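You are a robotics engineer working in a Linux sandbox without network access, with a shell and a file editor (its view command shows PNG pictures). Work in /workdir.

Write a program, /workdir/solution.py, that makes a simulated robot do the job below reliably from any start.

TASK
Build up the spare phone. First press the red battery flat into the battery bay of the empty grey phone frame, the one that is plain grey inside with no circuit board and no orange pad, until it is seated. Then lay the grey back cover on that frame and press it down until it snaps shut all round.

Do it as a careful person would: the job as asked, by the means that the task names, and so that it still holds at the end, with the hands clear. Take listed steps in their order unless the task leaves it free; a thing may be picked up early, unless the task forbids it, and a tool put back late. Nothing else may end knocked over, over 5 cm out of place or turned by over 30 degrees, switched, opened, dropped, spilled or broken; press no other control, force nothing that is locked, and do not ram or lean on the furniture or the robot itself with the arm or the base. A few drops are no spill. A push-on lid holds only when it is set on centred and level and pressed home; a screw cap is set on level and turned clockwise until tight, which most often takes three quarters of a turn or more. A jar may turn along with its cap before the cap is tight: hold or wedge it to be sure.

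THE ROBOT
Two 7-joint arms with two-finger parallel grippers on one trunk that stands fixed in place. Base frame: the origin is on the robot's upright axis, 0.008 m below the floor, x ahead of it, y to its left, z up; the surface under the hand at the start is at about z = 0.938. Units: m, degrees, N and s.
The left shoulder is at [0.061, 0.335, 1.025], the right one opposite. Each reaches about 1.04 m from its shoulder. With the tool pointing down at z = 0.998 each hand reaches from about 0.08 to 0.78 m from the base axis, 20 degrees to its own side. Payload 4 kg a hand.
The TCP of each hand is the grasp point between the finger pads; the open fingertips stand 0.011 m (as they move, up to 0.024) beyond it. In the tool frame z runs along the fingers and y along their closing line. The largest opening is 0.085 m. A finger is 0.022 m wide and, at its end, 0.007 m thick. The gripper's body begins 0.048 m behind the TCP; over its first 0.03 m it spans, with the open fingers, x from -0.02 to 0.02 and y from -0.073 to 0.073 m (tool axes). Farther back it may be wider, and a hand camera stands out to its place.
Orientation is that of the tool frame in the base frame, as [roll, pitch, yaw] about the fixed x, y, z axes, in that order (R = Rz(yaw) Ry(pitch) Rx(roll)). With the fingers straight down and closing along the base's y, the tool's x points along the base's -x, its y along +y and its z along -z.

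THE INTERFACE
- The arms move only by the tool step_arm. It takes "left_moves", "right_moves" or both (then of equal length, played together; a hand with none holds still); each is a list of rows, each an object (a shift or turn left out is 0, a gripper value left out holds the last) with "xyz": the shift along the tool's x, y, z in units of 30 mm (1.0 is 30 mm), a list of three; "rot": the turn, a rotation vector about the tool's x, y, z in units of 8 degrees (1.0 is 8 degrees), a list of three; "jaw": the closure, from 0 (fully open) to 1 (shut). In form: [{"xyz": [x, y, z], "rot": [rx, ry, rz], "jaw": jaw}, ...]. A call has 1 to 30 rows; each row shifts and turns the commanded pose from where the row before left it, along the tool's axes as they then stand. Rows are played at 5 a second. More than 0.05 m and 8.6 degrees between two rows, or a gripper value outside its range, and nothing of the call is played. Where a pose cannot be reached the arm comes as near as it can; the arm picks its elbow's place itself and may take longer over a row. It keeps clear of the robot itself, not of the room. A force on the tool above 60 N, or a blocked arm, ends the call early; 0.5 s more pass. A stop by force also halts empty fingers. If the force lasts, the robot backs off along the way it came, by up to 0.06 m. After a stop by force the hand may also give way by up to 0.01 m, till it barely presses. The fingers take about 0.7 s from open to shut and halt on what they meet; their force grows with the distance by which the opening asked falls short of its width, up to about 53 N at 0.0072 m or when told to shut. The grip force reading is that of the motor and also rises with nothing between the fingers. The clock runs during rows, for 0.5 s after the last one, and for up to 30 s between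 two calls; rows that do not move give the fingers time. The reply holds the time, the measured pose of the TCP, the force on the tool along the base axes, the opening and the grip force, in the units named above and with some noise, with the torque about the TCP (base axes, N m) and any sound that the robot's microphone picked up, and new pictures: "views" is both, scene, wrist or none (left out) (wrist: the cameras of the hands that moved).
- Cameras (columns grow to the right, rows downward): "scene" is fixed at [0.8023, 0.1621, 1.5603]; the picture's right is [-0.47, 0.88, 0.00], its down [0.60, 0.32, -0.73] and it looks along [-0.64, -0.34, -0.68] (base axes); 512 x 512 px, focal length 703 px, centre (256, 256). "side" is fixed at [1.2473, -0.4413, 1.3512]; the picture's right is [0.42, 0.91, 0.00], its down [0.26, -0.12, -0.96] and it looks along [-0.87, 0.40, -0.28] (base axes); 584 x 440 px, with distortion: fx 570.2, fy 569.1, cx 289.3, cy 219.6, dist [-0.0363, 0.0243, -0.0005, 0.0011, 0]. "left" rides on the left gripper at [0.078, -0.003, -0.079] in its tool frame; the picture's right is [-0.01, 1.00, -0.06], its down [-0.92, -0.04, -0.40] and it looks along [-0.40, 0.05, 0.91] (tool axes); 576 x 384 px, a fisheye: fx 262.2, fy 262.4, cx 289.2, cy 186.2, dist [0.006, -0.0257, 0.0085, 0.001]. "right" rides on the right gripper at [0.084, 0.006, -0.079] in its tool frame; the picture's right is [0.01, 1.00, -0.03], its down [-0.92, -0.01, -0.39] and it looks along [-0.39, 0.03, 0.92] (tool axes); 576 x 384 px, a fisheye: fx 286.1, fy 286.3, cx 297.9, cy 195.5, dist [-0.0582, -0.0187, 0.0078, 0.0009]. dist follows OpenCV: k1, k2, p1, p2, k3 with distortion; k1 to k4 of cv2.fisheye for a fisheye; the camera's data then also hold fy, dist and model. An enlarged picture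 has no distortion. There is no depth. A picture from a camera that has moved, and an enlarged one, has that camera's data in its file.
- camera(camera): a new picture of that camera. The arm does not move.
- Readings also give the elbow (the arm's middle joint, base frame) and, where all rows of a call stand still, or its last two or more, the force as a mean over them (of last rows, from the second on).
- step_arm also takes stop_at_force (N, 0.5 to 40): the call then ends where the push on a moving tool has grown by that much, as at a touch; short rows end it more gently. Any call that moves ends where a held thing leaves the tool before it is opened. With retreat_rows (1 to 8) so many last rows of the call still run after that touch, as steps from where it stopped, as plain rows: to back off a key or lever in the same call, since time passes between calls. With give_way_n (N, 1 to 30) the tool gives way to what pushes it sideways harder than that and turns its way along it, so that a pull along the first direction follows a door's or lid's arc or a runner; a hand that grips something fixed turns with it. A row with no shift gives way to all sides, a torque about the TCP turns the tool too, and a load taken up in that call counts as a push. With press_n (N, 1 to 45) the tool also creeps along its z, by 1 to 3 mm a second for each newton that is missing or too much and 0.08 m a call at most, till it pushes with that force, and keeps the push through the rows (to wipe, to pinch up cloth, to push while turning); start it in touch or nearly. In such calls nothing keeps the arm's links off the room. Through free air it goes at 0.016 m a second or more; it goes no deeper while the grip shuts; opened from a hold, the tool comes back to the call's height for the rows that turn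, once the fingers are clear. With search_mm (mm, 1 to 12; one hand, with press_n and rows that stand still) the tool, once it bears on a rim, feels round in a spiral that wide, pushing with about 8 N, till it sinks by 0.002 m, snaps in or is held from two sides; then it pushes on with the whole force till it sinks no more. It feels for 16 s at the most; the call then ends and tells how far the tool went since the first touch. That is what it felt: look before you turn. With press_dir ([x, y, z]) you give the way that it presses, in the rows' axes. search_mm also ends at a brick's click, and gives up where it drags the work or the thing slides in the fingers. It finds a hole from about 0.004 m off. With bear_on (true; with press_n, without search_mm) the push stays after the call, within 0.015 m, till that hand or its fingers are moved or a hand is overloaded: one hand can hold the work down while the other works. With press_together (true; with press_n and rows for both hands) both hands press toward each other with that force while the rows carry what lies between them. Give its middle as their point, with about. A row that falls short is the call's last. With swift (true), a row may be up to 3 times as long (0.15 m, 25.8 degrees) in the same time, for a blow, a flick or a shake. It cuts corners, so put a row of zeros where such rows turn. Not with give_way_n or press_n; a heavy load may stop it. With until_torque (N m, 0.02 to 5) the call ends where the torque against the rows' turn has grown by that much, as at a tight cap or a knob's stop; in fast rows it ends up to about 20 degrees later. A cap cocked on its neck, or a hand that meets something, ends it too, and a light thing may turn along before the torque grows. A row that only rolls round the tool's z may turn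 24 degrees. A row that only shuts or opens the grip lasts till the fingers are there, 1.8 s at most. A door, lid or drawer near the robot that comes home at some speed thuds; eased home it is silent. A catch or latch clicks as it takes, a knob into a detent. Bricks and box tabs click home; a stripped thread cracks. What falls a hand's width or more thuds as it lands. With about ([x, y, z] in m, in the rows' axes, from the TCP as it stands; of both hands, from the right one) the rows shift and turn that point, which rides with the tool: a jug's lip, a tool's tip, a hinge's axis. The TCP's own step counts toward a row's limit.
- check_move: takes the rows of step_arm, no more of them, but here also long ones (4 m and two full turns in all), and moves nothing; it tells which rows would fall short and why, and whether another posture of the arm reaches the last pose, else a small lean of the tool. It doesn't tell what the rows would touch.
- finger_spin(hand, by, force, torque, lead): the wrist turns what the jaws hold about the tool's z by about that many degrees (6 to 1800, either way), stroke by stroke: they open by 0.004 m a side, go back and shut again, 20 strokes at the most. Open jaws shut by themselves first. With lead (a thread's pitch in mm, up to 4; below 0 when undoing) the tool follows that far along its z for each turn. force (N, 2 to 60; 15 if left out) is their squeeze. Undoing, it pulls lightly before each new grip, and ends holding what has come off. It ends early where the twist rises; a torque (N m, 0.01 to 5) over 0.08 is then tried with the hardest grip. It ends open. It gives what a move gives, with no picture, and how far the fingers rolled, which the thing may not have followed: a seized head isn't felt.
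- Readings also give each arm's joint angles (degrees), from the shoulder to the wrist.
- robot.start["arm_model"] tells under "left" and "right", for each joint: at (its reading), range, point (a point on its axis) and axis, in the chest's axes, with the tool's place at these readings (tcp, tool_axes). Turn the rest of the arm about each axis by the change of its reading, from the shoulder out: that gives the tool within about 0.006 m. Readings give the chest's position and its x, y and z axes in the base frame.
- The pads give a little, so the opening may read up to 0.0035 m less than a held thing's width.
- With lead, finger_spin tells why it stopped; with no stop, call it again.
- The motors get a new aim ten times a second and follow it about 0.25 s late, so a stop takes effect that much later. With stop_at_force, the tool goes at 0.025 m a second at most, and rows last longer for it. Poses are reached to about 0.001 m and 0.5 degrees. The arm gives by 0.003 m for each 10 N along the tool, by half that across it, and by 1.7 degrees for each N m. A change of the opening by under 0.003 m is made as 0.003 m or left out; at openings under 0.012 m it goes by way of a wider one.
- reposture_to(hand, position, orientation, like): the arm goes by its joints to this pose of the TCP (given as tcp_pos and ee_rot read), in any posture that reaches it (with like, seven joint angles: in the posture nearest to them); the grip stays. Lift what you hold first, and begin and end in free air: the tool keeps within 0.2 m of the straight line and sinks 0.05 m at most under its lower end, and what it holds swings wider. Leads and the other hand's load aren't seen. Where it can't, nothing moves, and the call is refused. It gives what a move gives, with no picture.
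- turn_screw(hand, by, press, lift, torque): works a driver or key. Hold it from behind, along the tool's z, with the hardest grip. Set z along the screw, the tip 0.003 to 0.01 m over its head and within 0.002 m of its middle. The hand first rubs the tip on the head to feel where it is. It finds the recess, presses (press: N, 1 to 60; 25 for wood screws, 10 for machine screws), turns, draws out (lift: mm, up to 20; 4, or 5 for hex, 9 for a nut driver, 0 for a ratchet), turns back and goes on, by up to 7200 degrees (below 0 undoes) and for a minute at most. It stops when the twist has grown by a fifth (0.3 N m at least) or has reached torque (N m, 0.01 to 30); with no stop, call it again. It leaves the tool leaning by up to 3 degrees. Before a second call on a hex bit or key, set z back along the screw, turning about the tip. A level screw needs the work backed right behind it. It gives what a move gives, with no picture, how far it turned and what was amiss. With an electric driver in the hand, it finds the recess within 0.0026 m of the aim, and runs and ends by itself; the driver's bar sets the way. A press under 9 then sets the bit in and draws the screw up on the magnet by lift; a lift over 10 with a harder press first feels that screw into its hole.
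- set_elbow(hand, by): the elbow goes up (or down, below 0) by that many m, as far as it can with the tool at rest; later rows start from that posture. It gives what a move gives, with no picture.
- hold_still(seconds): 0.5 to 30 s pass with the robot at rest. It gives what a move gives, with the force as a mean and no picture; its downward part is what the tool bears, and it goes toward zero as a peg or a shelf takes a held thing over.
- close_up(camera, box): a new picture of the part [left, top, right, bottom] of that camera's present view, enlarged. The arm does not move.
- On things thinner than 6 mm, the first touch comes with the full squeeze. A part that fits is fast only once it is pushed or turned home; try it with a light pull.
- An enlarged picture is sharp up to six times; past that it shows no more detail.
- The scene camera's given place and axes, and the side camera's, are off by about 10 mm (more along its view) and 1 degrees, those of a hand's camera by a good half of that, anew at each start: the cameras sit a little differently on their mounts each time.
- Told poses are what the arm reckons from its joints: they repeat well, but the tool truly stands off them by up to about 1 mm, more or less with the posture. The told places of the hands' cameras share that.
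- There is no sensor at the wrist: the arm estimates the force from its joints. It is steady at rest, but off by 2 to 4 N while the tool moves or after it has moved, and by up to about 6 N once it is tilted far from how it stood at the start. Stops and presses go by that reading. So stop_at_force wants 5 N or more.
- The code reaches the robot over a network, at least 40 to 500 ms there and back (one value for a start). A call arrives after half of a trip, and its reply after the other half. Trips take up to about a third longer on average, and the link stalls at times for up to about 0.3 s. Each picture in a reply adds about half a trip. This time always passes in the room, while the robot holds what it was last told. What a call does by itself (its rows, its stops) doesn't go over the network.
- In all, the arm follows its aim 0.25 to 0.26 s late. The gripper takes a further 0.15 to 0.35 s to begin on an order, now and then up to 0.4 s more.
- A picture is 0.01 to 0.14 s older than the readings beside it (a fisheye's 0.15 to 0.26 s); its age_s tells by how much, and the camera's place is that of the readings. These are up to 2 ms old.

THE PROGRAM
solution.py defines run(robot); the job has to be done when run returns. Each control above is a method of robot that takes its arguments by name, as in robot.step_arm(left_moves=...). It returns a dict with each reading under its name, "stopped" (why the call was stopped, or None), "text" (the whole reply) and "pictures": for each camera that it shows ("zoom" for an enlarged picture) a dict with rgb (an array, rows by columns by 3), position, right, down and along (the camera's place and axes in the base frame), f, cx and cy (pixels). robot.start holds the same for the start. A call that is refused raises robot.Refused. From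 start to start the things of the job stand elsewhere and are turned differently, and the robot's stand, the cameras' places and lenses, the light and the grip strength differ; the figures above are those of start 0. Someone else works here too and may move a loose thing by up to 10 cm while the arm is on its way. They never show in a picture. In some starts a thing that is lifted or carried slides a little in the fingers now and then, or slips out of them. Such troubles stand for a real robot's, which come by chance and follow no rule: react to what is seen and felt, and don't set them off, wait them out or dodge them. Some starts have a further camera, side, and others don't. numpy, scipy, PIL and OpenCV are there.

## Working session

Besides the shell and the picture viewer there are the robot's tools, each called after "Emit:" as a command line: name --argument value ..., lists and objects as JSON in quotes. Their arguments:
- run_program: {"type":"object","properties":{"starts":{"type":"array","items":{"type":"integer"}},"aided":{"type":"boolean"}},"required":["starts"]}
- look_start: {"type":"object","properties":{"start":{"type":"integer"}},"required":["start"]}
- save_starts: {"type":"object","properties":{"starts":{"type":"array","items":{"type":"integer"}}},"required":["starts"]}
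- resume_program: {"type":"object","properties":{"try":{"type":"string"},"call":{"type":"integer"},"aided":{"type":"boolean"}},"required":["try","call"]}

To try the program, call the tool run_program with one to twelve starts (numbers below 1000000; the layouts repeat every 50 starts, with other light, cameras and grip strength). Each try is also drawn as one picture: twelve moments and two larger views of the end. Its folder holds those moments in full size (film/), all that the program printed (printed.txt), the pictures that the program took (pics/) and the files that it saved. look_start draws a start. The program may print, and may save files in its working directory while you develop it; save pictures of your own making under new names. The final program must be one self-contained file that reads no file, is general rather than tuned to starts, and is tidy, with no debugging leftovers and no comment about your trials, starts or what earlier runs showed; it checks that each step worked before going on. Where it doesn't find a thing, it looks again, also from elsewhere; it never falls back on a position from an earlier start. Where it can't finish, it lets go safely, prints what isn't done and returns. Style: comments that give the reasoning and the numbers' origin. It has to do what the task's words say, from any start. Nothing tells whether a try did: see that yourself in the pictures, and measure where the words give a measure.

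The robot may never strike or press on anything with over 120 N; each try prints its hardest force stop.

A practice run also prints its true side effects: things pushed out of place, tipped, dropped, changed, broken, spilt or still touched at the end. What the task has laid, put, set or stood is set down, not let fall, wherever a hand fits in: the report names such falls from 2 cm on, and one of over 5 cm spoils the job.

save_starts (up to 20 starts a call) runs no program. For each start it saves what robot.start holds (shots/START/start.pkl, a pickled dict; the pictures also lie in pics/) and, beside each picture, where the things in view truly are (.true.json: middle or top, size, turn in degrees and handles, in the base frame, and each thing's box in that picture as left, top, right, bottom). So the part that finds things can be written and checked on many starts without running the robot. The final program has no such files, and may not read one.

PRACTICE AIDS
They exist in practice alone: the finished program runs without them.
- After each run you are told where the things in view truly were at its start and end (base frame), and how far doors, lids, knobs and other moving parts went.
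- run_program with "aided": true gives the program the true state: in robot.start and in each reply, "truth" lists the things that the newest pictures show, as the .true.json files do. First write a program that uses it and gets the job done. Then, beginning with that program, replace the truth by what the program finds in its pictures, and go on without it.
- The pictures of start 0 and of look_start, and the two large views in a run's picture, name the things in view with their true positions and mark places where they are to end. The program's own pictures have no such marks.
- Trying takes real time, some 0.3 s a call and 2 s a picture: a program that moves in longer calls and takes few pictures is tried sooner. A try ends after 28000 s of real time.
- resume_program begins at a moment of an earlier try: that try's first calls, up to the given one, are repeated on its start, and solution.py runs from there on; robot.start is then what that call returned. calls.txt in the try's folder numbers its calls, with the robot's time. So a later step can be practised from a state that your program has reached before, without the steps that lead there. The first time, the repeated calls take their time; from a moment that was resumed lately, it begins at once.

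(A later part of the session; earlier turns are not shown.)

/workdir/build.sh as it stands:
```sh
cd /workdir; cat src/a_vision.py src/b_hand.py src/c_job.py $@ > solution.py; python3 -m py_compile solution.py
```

View /tmp/ends.png

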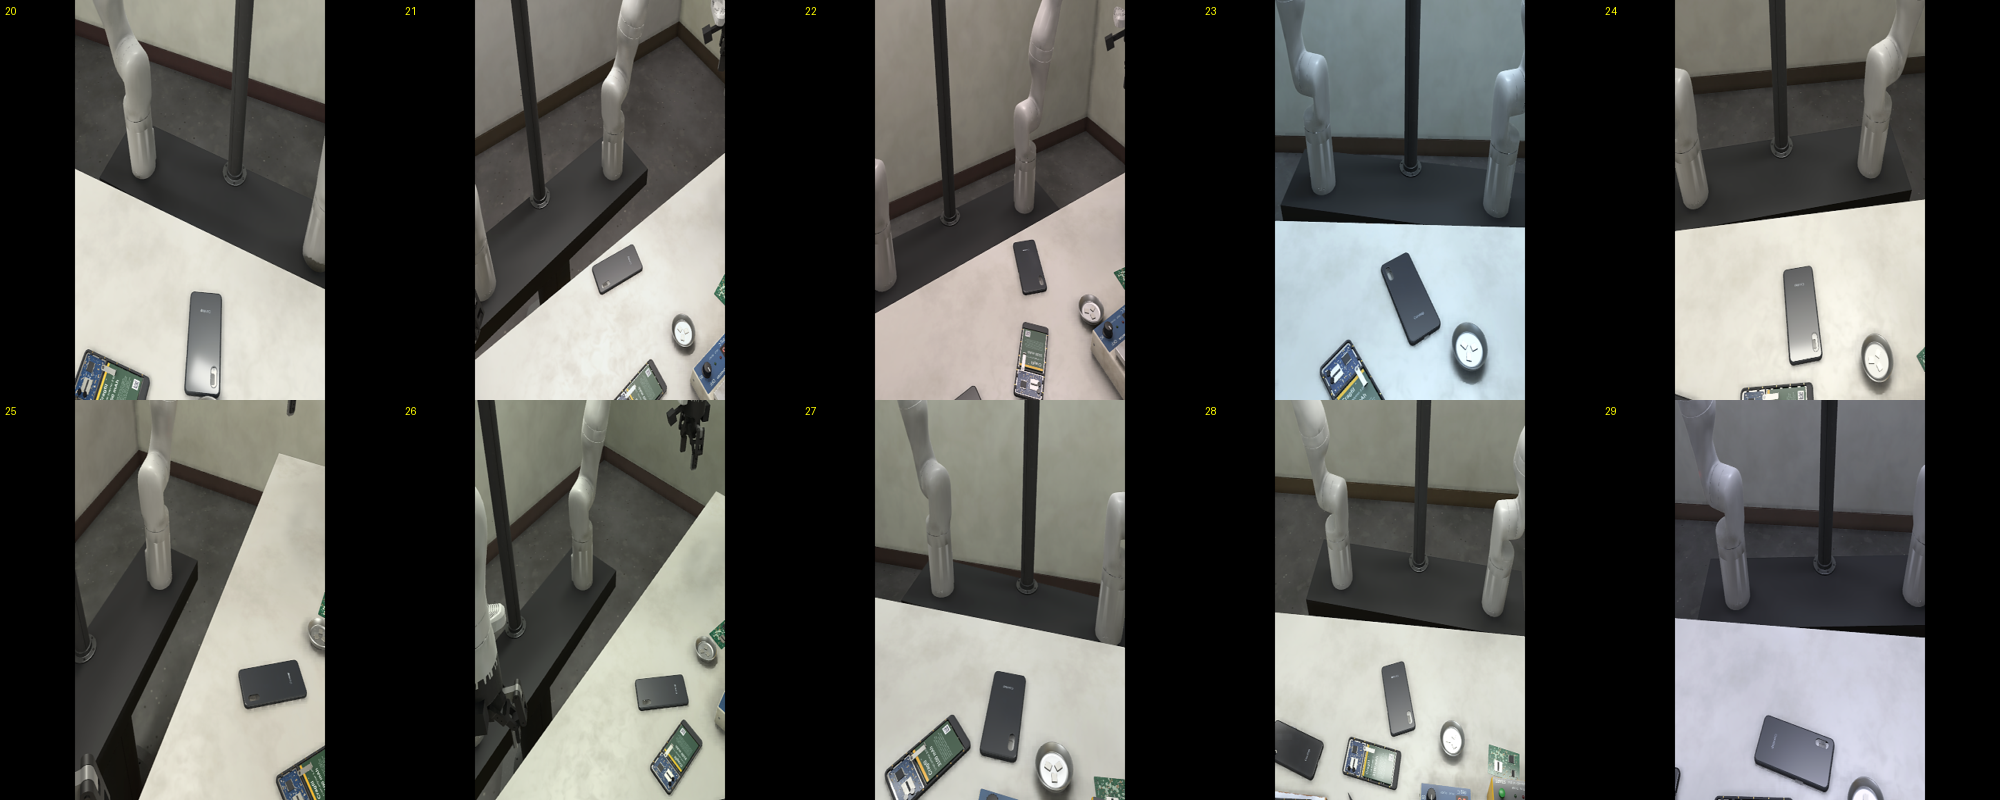

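View /workdir/runs/038_start29/film.png

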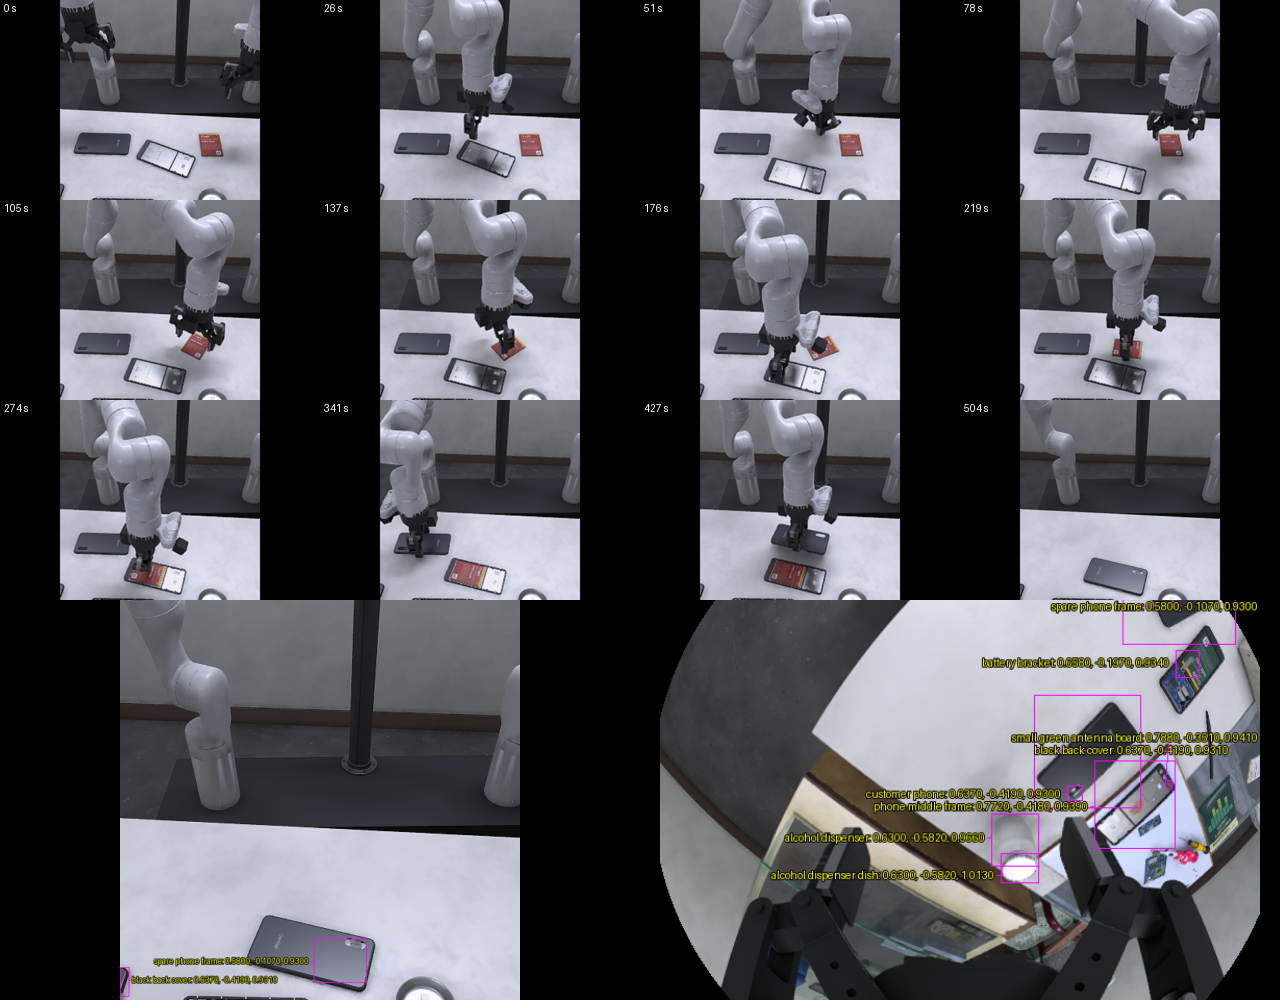

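```bash
cd /workdir && cp solution.py old/final_038.py && sed -n 50,175p runs/038_start29/calls.txt | awk '{printf "%s:%s %s | ", $1,$2,substr($4,1,5)} END{print ""}'; sh build.sh src/x_debug.py
```

```text
50:90.9 step_ | 51:92.5 step_ | 52:94.3 step_ | 53:96.6 step_ | 54:98.5 step_ | 55:99.9 step_ | 56:101.0 step_ | 57:101.4 close | 58:103.5 step_ | 59:104.6 step_ | 60:104.9 close | 61:108.3 step_ | 62:109.5 step_ | 63:109.8 close | 64:113.2 step_ | 65:114.3 step_ | 66:114.6 close | 67:116.6 step_ | 68:118.0 step_ | 69:123.0 step_ | 70:124.4 step_ | 71:126.8 step_ | 72:128.3 step_ | 73:129.9 step_ | 74:132.1 step_ | 75:134.1 step_ | 76:135.4 step_ | 77:136.6 step_ | 78:136.9 close | 79:138.9 step_ | 80:140.1 step_ | 81:140.3 close | 82:143.1 step_ | 83:144.3 step_ | 84:144.6 close | 85:147.3 step_ | 86:148.5 step_ | 87:148.8 close | 88:150.3 step_ | 89:151.7 step_ | 90:156.7 step_ | 91:158.1 step_ | 92:160.3 step_ | 93:161.9 step_ | 94:163.2 step_ | 95:165.3 step_ | 96:167.3 step_ | 97:168.7 step_ | 98:169.8 step_ | 99:170.1 close | 100:172.2 step_ | 101:173.3 step_ | 102:173.6 close | 103:175.9 step_ | 104:177.3 step_ | 105:178.4 step_ | 106:178.7 close | 107:181.0 step_ | 108:182.2 step_ | 109:182.5 close | 110:184.1 step_ | 111:185.5 step_ | 112:190.2 step_ | 113:191.5 step_ | 114:193.7 step_ | 115:195.2 step_ | 116:196.9 step_ | 117:199.2 step_ | 118:201.2 step_ | 119:202.6 step_ | 120:203.7 step_ | 121:204.0 close | 122:206.4 step_ | 123:207.6 step_ | 124:207.8 close | 125:209.8 step_ | 126:210.9 step_ | 127:211.2 close | 128:212.8 step_ | 129:214.2 step_ | 130:218.9 step_ | 131:220.3 step_ | 132:222.4 step_ | 133:224.0 step_ | 134:225.1 step_ | 135:227.2 step_ | 136:229.2 step_ | 137:230.6 step_ | 138:231.8 step_ | 139:232.0 close | 140:234.1 step_ | 141:235.3 step_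 | 142:235.6 close | 143:237.8 step_ | 144:238.9 step_ | 145:239.2 close | 146:240.7 step_ | 147:242.1 step_ | 148:247.0 step_ | 149:248.3 step_ | 150:250.5 step_ | 151:252.1 step_ | 152:253.4 step_ | 153:254.6 step_ | 154:254.8 close | 155:255.3 close | 156:256.8 step_ | 157:258.8 step_ | 158:260.1 step_ | 159:262.7 step_ | 160:264.9 step_ | 161:266.9 step_ | 162:268.3 step_ | 163:269.4 step_ | 164:269.7 close | 165:270.2 close | 166:271.7 step_ | 167:274.3 step_ | 168:275.6 step_ | 169:278.7 step_ | 170:281.5 step_ | 171:282.6 step_ | 172:284.1 step_ | 173:285.4 step_ | 174:288.6 step_ | 175:290.0 step_ | 
```

Emit:
run_program --starts '[29,27]' --aided false

```text
start 29: the program ran to its end; ended at 368 s after 208 calls; force stops 0; side effects: none; picture: runs/039_start29/film.png
truly, at the start (base frame, m): spare phone frame middle [0.524, -0.08, 0.93], turned -25.0 degrees; red phone battery middle [0.479, 0.051, 0.929], turned 89.0 degrees; grey back cover middle [0.472, -0.264, 0.931], turned 177.0 degrees; scrap shield can middle [0.649, 0.029, 0.936], turned 168.0 degrees; steel scrap dish middle [0.66, 0.027, 0.937], turned 48.0 degrees; scrap shield can middle [0.667, 0.035, 0.936], turned 48.0 degrees; corroded green board middle [0.675, 0.191, 0.928], turned 162.0 degrees; scrap shield can middle [0.663, 0.017, 0.936], turned -72.0 degrees; cleaner start button middle [0.756, 0.135, 1.0], slid to -0.0 (shut 0.0, open 0.003); phone power key middle [0.599, -0.438, 0.93], slid to -0.0 (shut 0.0, open 0.001); hot plate dial middle [0.753, -0.037, 0.985], turned to 0.0 degrees (shut 0.0, open 90.0); battery bracket middle [0.658, -0.197, 0.934], turned to 0.0 degrees (shut 0.0, open 95.0); black back cover middle [0.637, -0.419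, 0.931], turned 178.0 degrees; customer phone middle [0.637, -0.419, 0.93], turned 178.0 degrees; black phone under repair middle [0.678, -0.187, 0.931], turned 178.0 degrees; green phone battery middle [0.678, -0.167, 0.931], turned 178.0 degrees
truly, at the end (base frame, m): spare phone frame middle [0.525, -0.079, 0.93], turned -25.0 degrees; alcohol dispenser dish middle [0.63, -0.582, 1.013], slid to -0.0 (shut 0.0, open 0.005); alcohol dispenser middle [0.63, -0.582, 0.966], turned 92.0 degrees; black back cover middle [0.637, -0.419, 0.931], turned 178.0 degrees; customer phone middle [0.637, -0.419, 0.93], turned 178.0 degrees; phone middle frame middle [0.772, -0.418, 0.939], turned 178.0 degrees; blue opening pick middle [0.783, -0.514, 0.937], turned 105.0 degrees; soldering iron lead middle [0.748, 0.608, 0.931]; battery bracket middle [0.658, -0.197, 0.934], turned to 0.0 degrees (shut 0.0, open 95.0); small green antenna board middle [0.788, -0.351, 0.941], turned 178.0 degrees
truly, parts that move: cleaner start button slides from 0 (shut) to 3 (open) mm: -0 at the start, -0 to -0 on the way, -0 at the end; phone power key slides from 0 (shut) to 1 (open) mm: -0 at the start, -0 to -0 on the way, -0 at the end; hot plate dial turns from 0 (shut) to 90 (open) degrees: 0 at the start, 0 to 0 on the way, 0 at the end; battery bracket turns from 0 (shut) to 95 (open) degrees: 0 at the start, 0 to 0 on the way, 0 at the end; bracket screw turns from 0 (shut) to 720 (open) degrees: 0 at the start, 0 to 0 on the way, 0 at the end; cleaner lid turns from 0 (shut) to 100 (open) degrees: -0 at the start, -0 to -0 on the way, -0 at the end; alcohol dispenser dish slides from 0 (shut) to 5 (open) mm: -0 at the start, -0 to -0 on the way, -0 at the end
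The battery is pressed home, with a snap; its top is 5.8 to 6.0 mm above the table.
Looking again: the cover slipped out of the fingers.
Looking again: the cover slipped out of the fingers.
Looking again: the cover was laid down to be gripped anew.
The cover is pressed home, with a snap; its top is 7.5 to 7.8 mm above the table.

start 27: the program ran to its end; ended at 410 s after 213 calls; force stops 0; side effects: none; picture: runs/039_start27/film.png
truly, at the start (base frame, m): spare phone frame middle [0.583, 0.108, 0.923], turned -82.0 degrees; grey back cover middle [0.549, -0.117, 0.924], turned -162.0 degrees; red phone battery middle [0.486, 0.188, 0.922], turned 92.0 degrees; battery bracket middle [0.707, -0.034, 0.927], turned to 0.0 degrees (shut 0.0, open 95.0); green phone battery middle [0.691, 0.0, 0.924], turned -123.0 degrees; black phone under repair middle [0.708, -0.011, 0.924], turned -123.0 degrees; phone power key middle [0.708, -0.282, 0.923], slid to -0.0 (shut 0.0, open 0.001); black back cover middle [0.743, -0.256, 0.924], turned -172.0 degrees; customer phone middle [0.743, -0.256, 0.923], turned -172.0 degrees; scrap shield can middle [0.647, 0.23, 0.929], turned 136.0 degrees; scrap shield can middle [0.652, 0.212, 0.929], turned -104.0 degrees; steel scrap dish middle [0.655, 0.222, 0.93], turned 136.0 degrees; scrap shield can middle [0.665, 0.226, 0.929], turned 16.0 degrees; corroded green board middle [0.651, 0.343, 0.922], turned -167.0 degrees; alcohol dispenser dish middle [0.715, -0.404, 1.006], slid to -0.0 (shut 0.0, open 0.005); alcohol dispenser middle [0.715, -0.404, 0.959], turned 148.0 degrees
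truly, at the end (base frame, m): spare phone frame middle [0.5, 0.094, 0.923], turned -82.0 degrees; alcohol dispenser dish middle [0.715, -0.404, 1.006], slid to -0.0 (shut 0.0, open 0.005); corroded green board middle [0.651, 0.343, 0.922], turned -167.0 degrees; alcohol dispenser middle [0.715, -0.404, 0.959], turned 148.0 degrees; scrap shield can middle [0.647, 0.23, 0.929], turned 136.0 degrees; steel scrap dish middle [0.655, 0.222, 0.93], turned 136.0 degrees; scrap shield can middle [0.665, 0.226, 0.929], turned 16.0 degrees; scrap shield can middle [0.652, 0.212, 0.929], turned -104.0 degrees
truly, parts that move: battery bracket turns from 0 (shut) to 95 (open) degrees: 0 at the start, 0 to 0 on the way, 0 at the end; phone power key slides from 0 (shut) to 1 (open) mm: -0 at the start, -0 to -0 on the way, -0 at the end; alcohol dispenser dish slides from 0 (shut) to 5 (open) mm: -0 at the start, -0 to -0 on the way, -0 at the end; cleaner start button slides from 0 (shut) to 3 (open) mm: -0 at the start, -0 to -0 on the way, -0 at the end; hot plate dial turns from 0 (shut) to 90 (open) degrees: 0 at the start, 0 to 0 on the way, 0 at the end; cleaner lid turns from 0 (shut) to 100 (open) degrees: -0 at the start, -0 to -0 on the way, -0 at the end; curing lamp button slides from 0 (shut) to 3 (open) mm: -0 at the start, -0 to -0 on the way, -0 at the end
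Looking again: the battery slipped out of the fingers.
Looking again: the battery slipped out of the fingers.
Looking again: the battery slipped out of the fingers.
The battery is pressed home, with a snap; its top is 5.8 to 5.9 mm above the table.
The cover is pressed home, with a snap; its top is 7.5 to 7.6 mm above the table.
```

```bash
cd /workdir && grep -E "touch [0-9-]|closed|check_load|PRINT|left the tool|> carry|> lay|lower" runs/039_start27/dbg.txt | cut -c1-260; echo; grep -E "touch [0-9-]|closed|check_load|PRINT|left the tool|> carry|> lay|lower" runs/039_start29/dbg.txt | cut -c1-260
```

```text
  66.9 touch -6.02
  80.0 touch -5.92
 104.2 touch 0.43
 108.2 closed 60.8 tips 0.63
 109.9 > lay  battery
 109.9 > carry  [499.35 193.15 920.25 y-82.15 t0.07]
 113.8    #53 step_arm  [0.4945, 0.1924, 0.9534] [0.5, 0.8, 0.7] 0.0564 [14.0, 24.9, -5.2, 92.5, 2.7, 62.6, 99.0] ['stopped in row 16 (left hand): the held thing left the tool; the commanded pose is now the measured one']
 113.8 PRINT Looking again: the battery slipped out of the fingers.
 141.3 touch 0.63
 145.2 closed 60.8 tips 1.03
 146.9 > lay  battery
 146.9 > carry  [469.57 188.94 920.34 y-82.12 t0.11]
 149.2    #71 step_arm  [0.4758, 0.1893, 0.952] [-0.3, 1.2, 0.3] 0.0539 [36.1, 23.5, 24.6, 96.7, -10.6, 62.0, -28.7] ['stopped in row 8 (left hand): the held thing left the tool; the commanded pose is now the measured one']
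 149.2 PRINT Looking again: the battery slipped out of the fingers.
 177.1 touch 0.38
 181.2 closed 60.8 tips 1.03
 182.9 > lay  battery
 182.9 > carry  [484.55 190.62 920.33 y-82.11 t0.11]
 186.3 check_load change [-0.04  0.91 -0.4 ] [-0.31  0.09  0.05]
 186.3 > carry  [477.40 94.91 920.27 y-82.11 t0.13]
 189.2    #96 step_arm  [0.4779, 0.1189, 0.9529] [0.4, 0.2, 0.9] 0.0564 [39.4, 26.8, 19.0, 90.4, -9.1, 64.4, -26.2] ['stopped in row 4 (left hand): the held thing left the tool; the commanded pose is now the measured one']
 189.2 PRINT Looking again: the battery slipped out of the fingers.
 218.3 touch 4.53
 222.3 closed 60.8 tips 4.53
 224.0 > lay  battery
 224.0 > carry  [484.64 189.47 920.33 y-82.22 t0.12]
 227.0 check_load change [ 0.06  0.82 -0.41] [ 0.22  0.05 -0.11]
 227.0 > carry  [477.96 92.92 920.48 y-82.27 t0.16]
 234.8 lower  [477.96 92.92 920.48 y-82.27 t0.16] 0.80 -> 5.31
 295.6 PRINT The battery is pressed home, with a snap; its top is 5.8 to 5.9 mm above the table.
 312.7 touch 0.33
 316.6 closed 75.6 tips 1.24
 318.3 > lay  cover
 318.3 > carry  [498.09 -7.50 920.39 y-82.22 t0.14]
 324.6 check_load change [-0.08  0.35 -0.47] [-0.19 -0.03  0.38]
 324.6 > carry  [499.47 95.15 920.23 y-82.22 t0.13]
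 334.6 lower  [499.47 95.15 920.23 y-82.22 t0.13] 0.35 -> 1.24
 401.4 PRINT The cover is pressed home, with a snap; its top is 7.5 to 7.6 mm above the table.

  51.6 touch 5.15
  62.2 touch 5.25
  84.0 touch 0.28
  87.6 closed 60.8 tips 0.73
  89.2 > lay  battery
  89.2 > carry  [438.26 -40.04 926.72 y-24.90 t0.15]
  94.5 check_load change [ 0.03  0.74 -0.13] [-0.37  0.14 -0.04]
  94.5 > carry  [515.47 -97.89 927.22 y-24.94 t0.06]
 101.2 lower  [515.47 -97.89 927.22 y-24.94 t0.06] 0.80 -> 5.65
 160.9 PRINT The battery is pressed home, with a snap; its top is 5.8 to 6.0 mm above the table.
 178.1 touch 0.54
 183.2 closed 75.6 tips 1.34
 184.8 > lay  cover
 184.8 > carry  [432.93 -36.71 927.00 y-24.85 t0.16]
 190.1    #101 step_arm  [0.4393, -0.0792, 0.9681] [0.2, -0.3, -0.7] 0.0708 [44.9, 24.0, 16.5, 91.5, -7.0, 65.6, 9.0] ['stopped in row 17 (right hand): the held thing left the tool; the commanded pose is now the measured one']
 190.1 PRINT Looking again: the cover slipped out of the fingers.
 217.2 touch 3.19
 220.7 closed 75.6 tips 4.14
 222.2 > lay  cover
 222.2 > carry  [426.69 -49.99 926.90 y-24.81 t0.04]
 227.2 check_load change [-0.17 -0.36  0.77] [ 0.61  0.27 -0.1 ]
 227.2 > carry  [525.00 -79.04 927.12 y-24.82 t0.11]
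 229.9    #128 step_arm  [0.5254, -0.0787, 0.9674] [-0.4, 0.3, -0.2] 0.0708 [33.4, 33.6, 9.0, 74.8, -5.0, 72.5, 40.9] ['stopped in row 6 (right hand): the held thing left the tool; the commanded pose is now the measured one']
 229.9 PRINT Looking again: the cover slipped out of the fingers.
 252.2 touch 2.29
 255.7 closed 75.6 tips 3.04
 257.3 > carry  [458.85 0.49 927.10 y-23.69 t0.00]
 265.6 lower  [458.85 0.49 927.10 y-23.69 t0.00] 3.00 -> 0.31
 269.7 PRINT Looking again: the cover was laid down to be gripped anew.
 287.5 touch 0.45
 291.2 closed 75.6 tips 0.84
 292.8 > lay  cover
 292.8 > carry  [432.41 -36.07 926.91 y-24.85 t0.14]
 297.0 check_load change [-0.1   1.38  0.16] [-0.46  0.05 -0.04]
 297.0 > carry  [524.70 -78.72 927.10 y-24.85 t0.10]
 304.6 lower  [524.70 -78.72 927.10 y-24.85 t0.10] 0.35 -> 1.67
 361.9 PRINT The cover is pressed home, with a snap; its top is 7.5 to 7.8 mm above the table.
```

```bash
cd /workdir && sh build.sh && cmp solution.py old/final_038.py && echo same
```

```text
same
```

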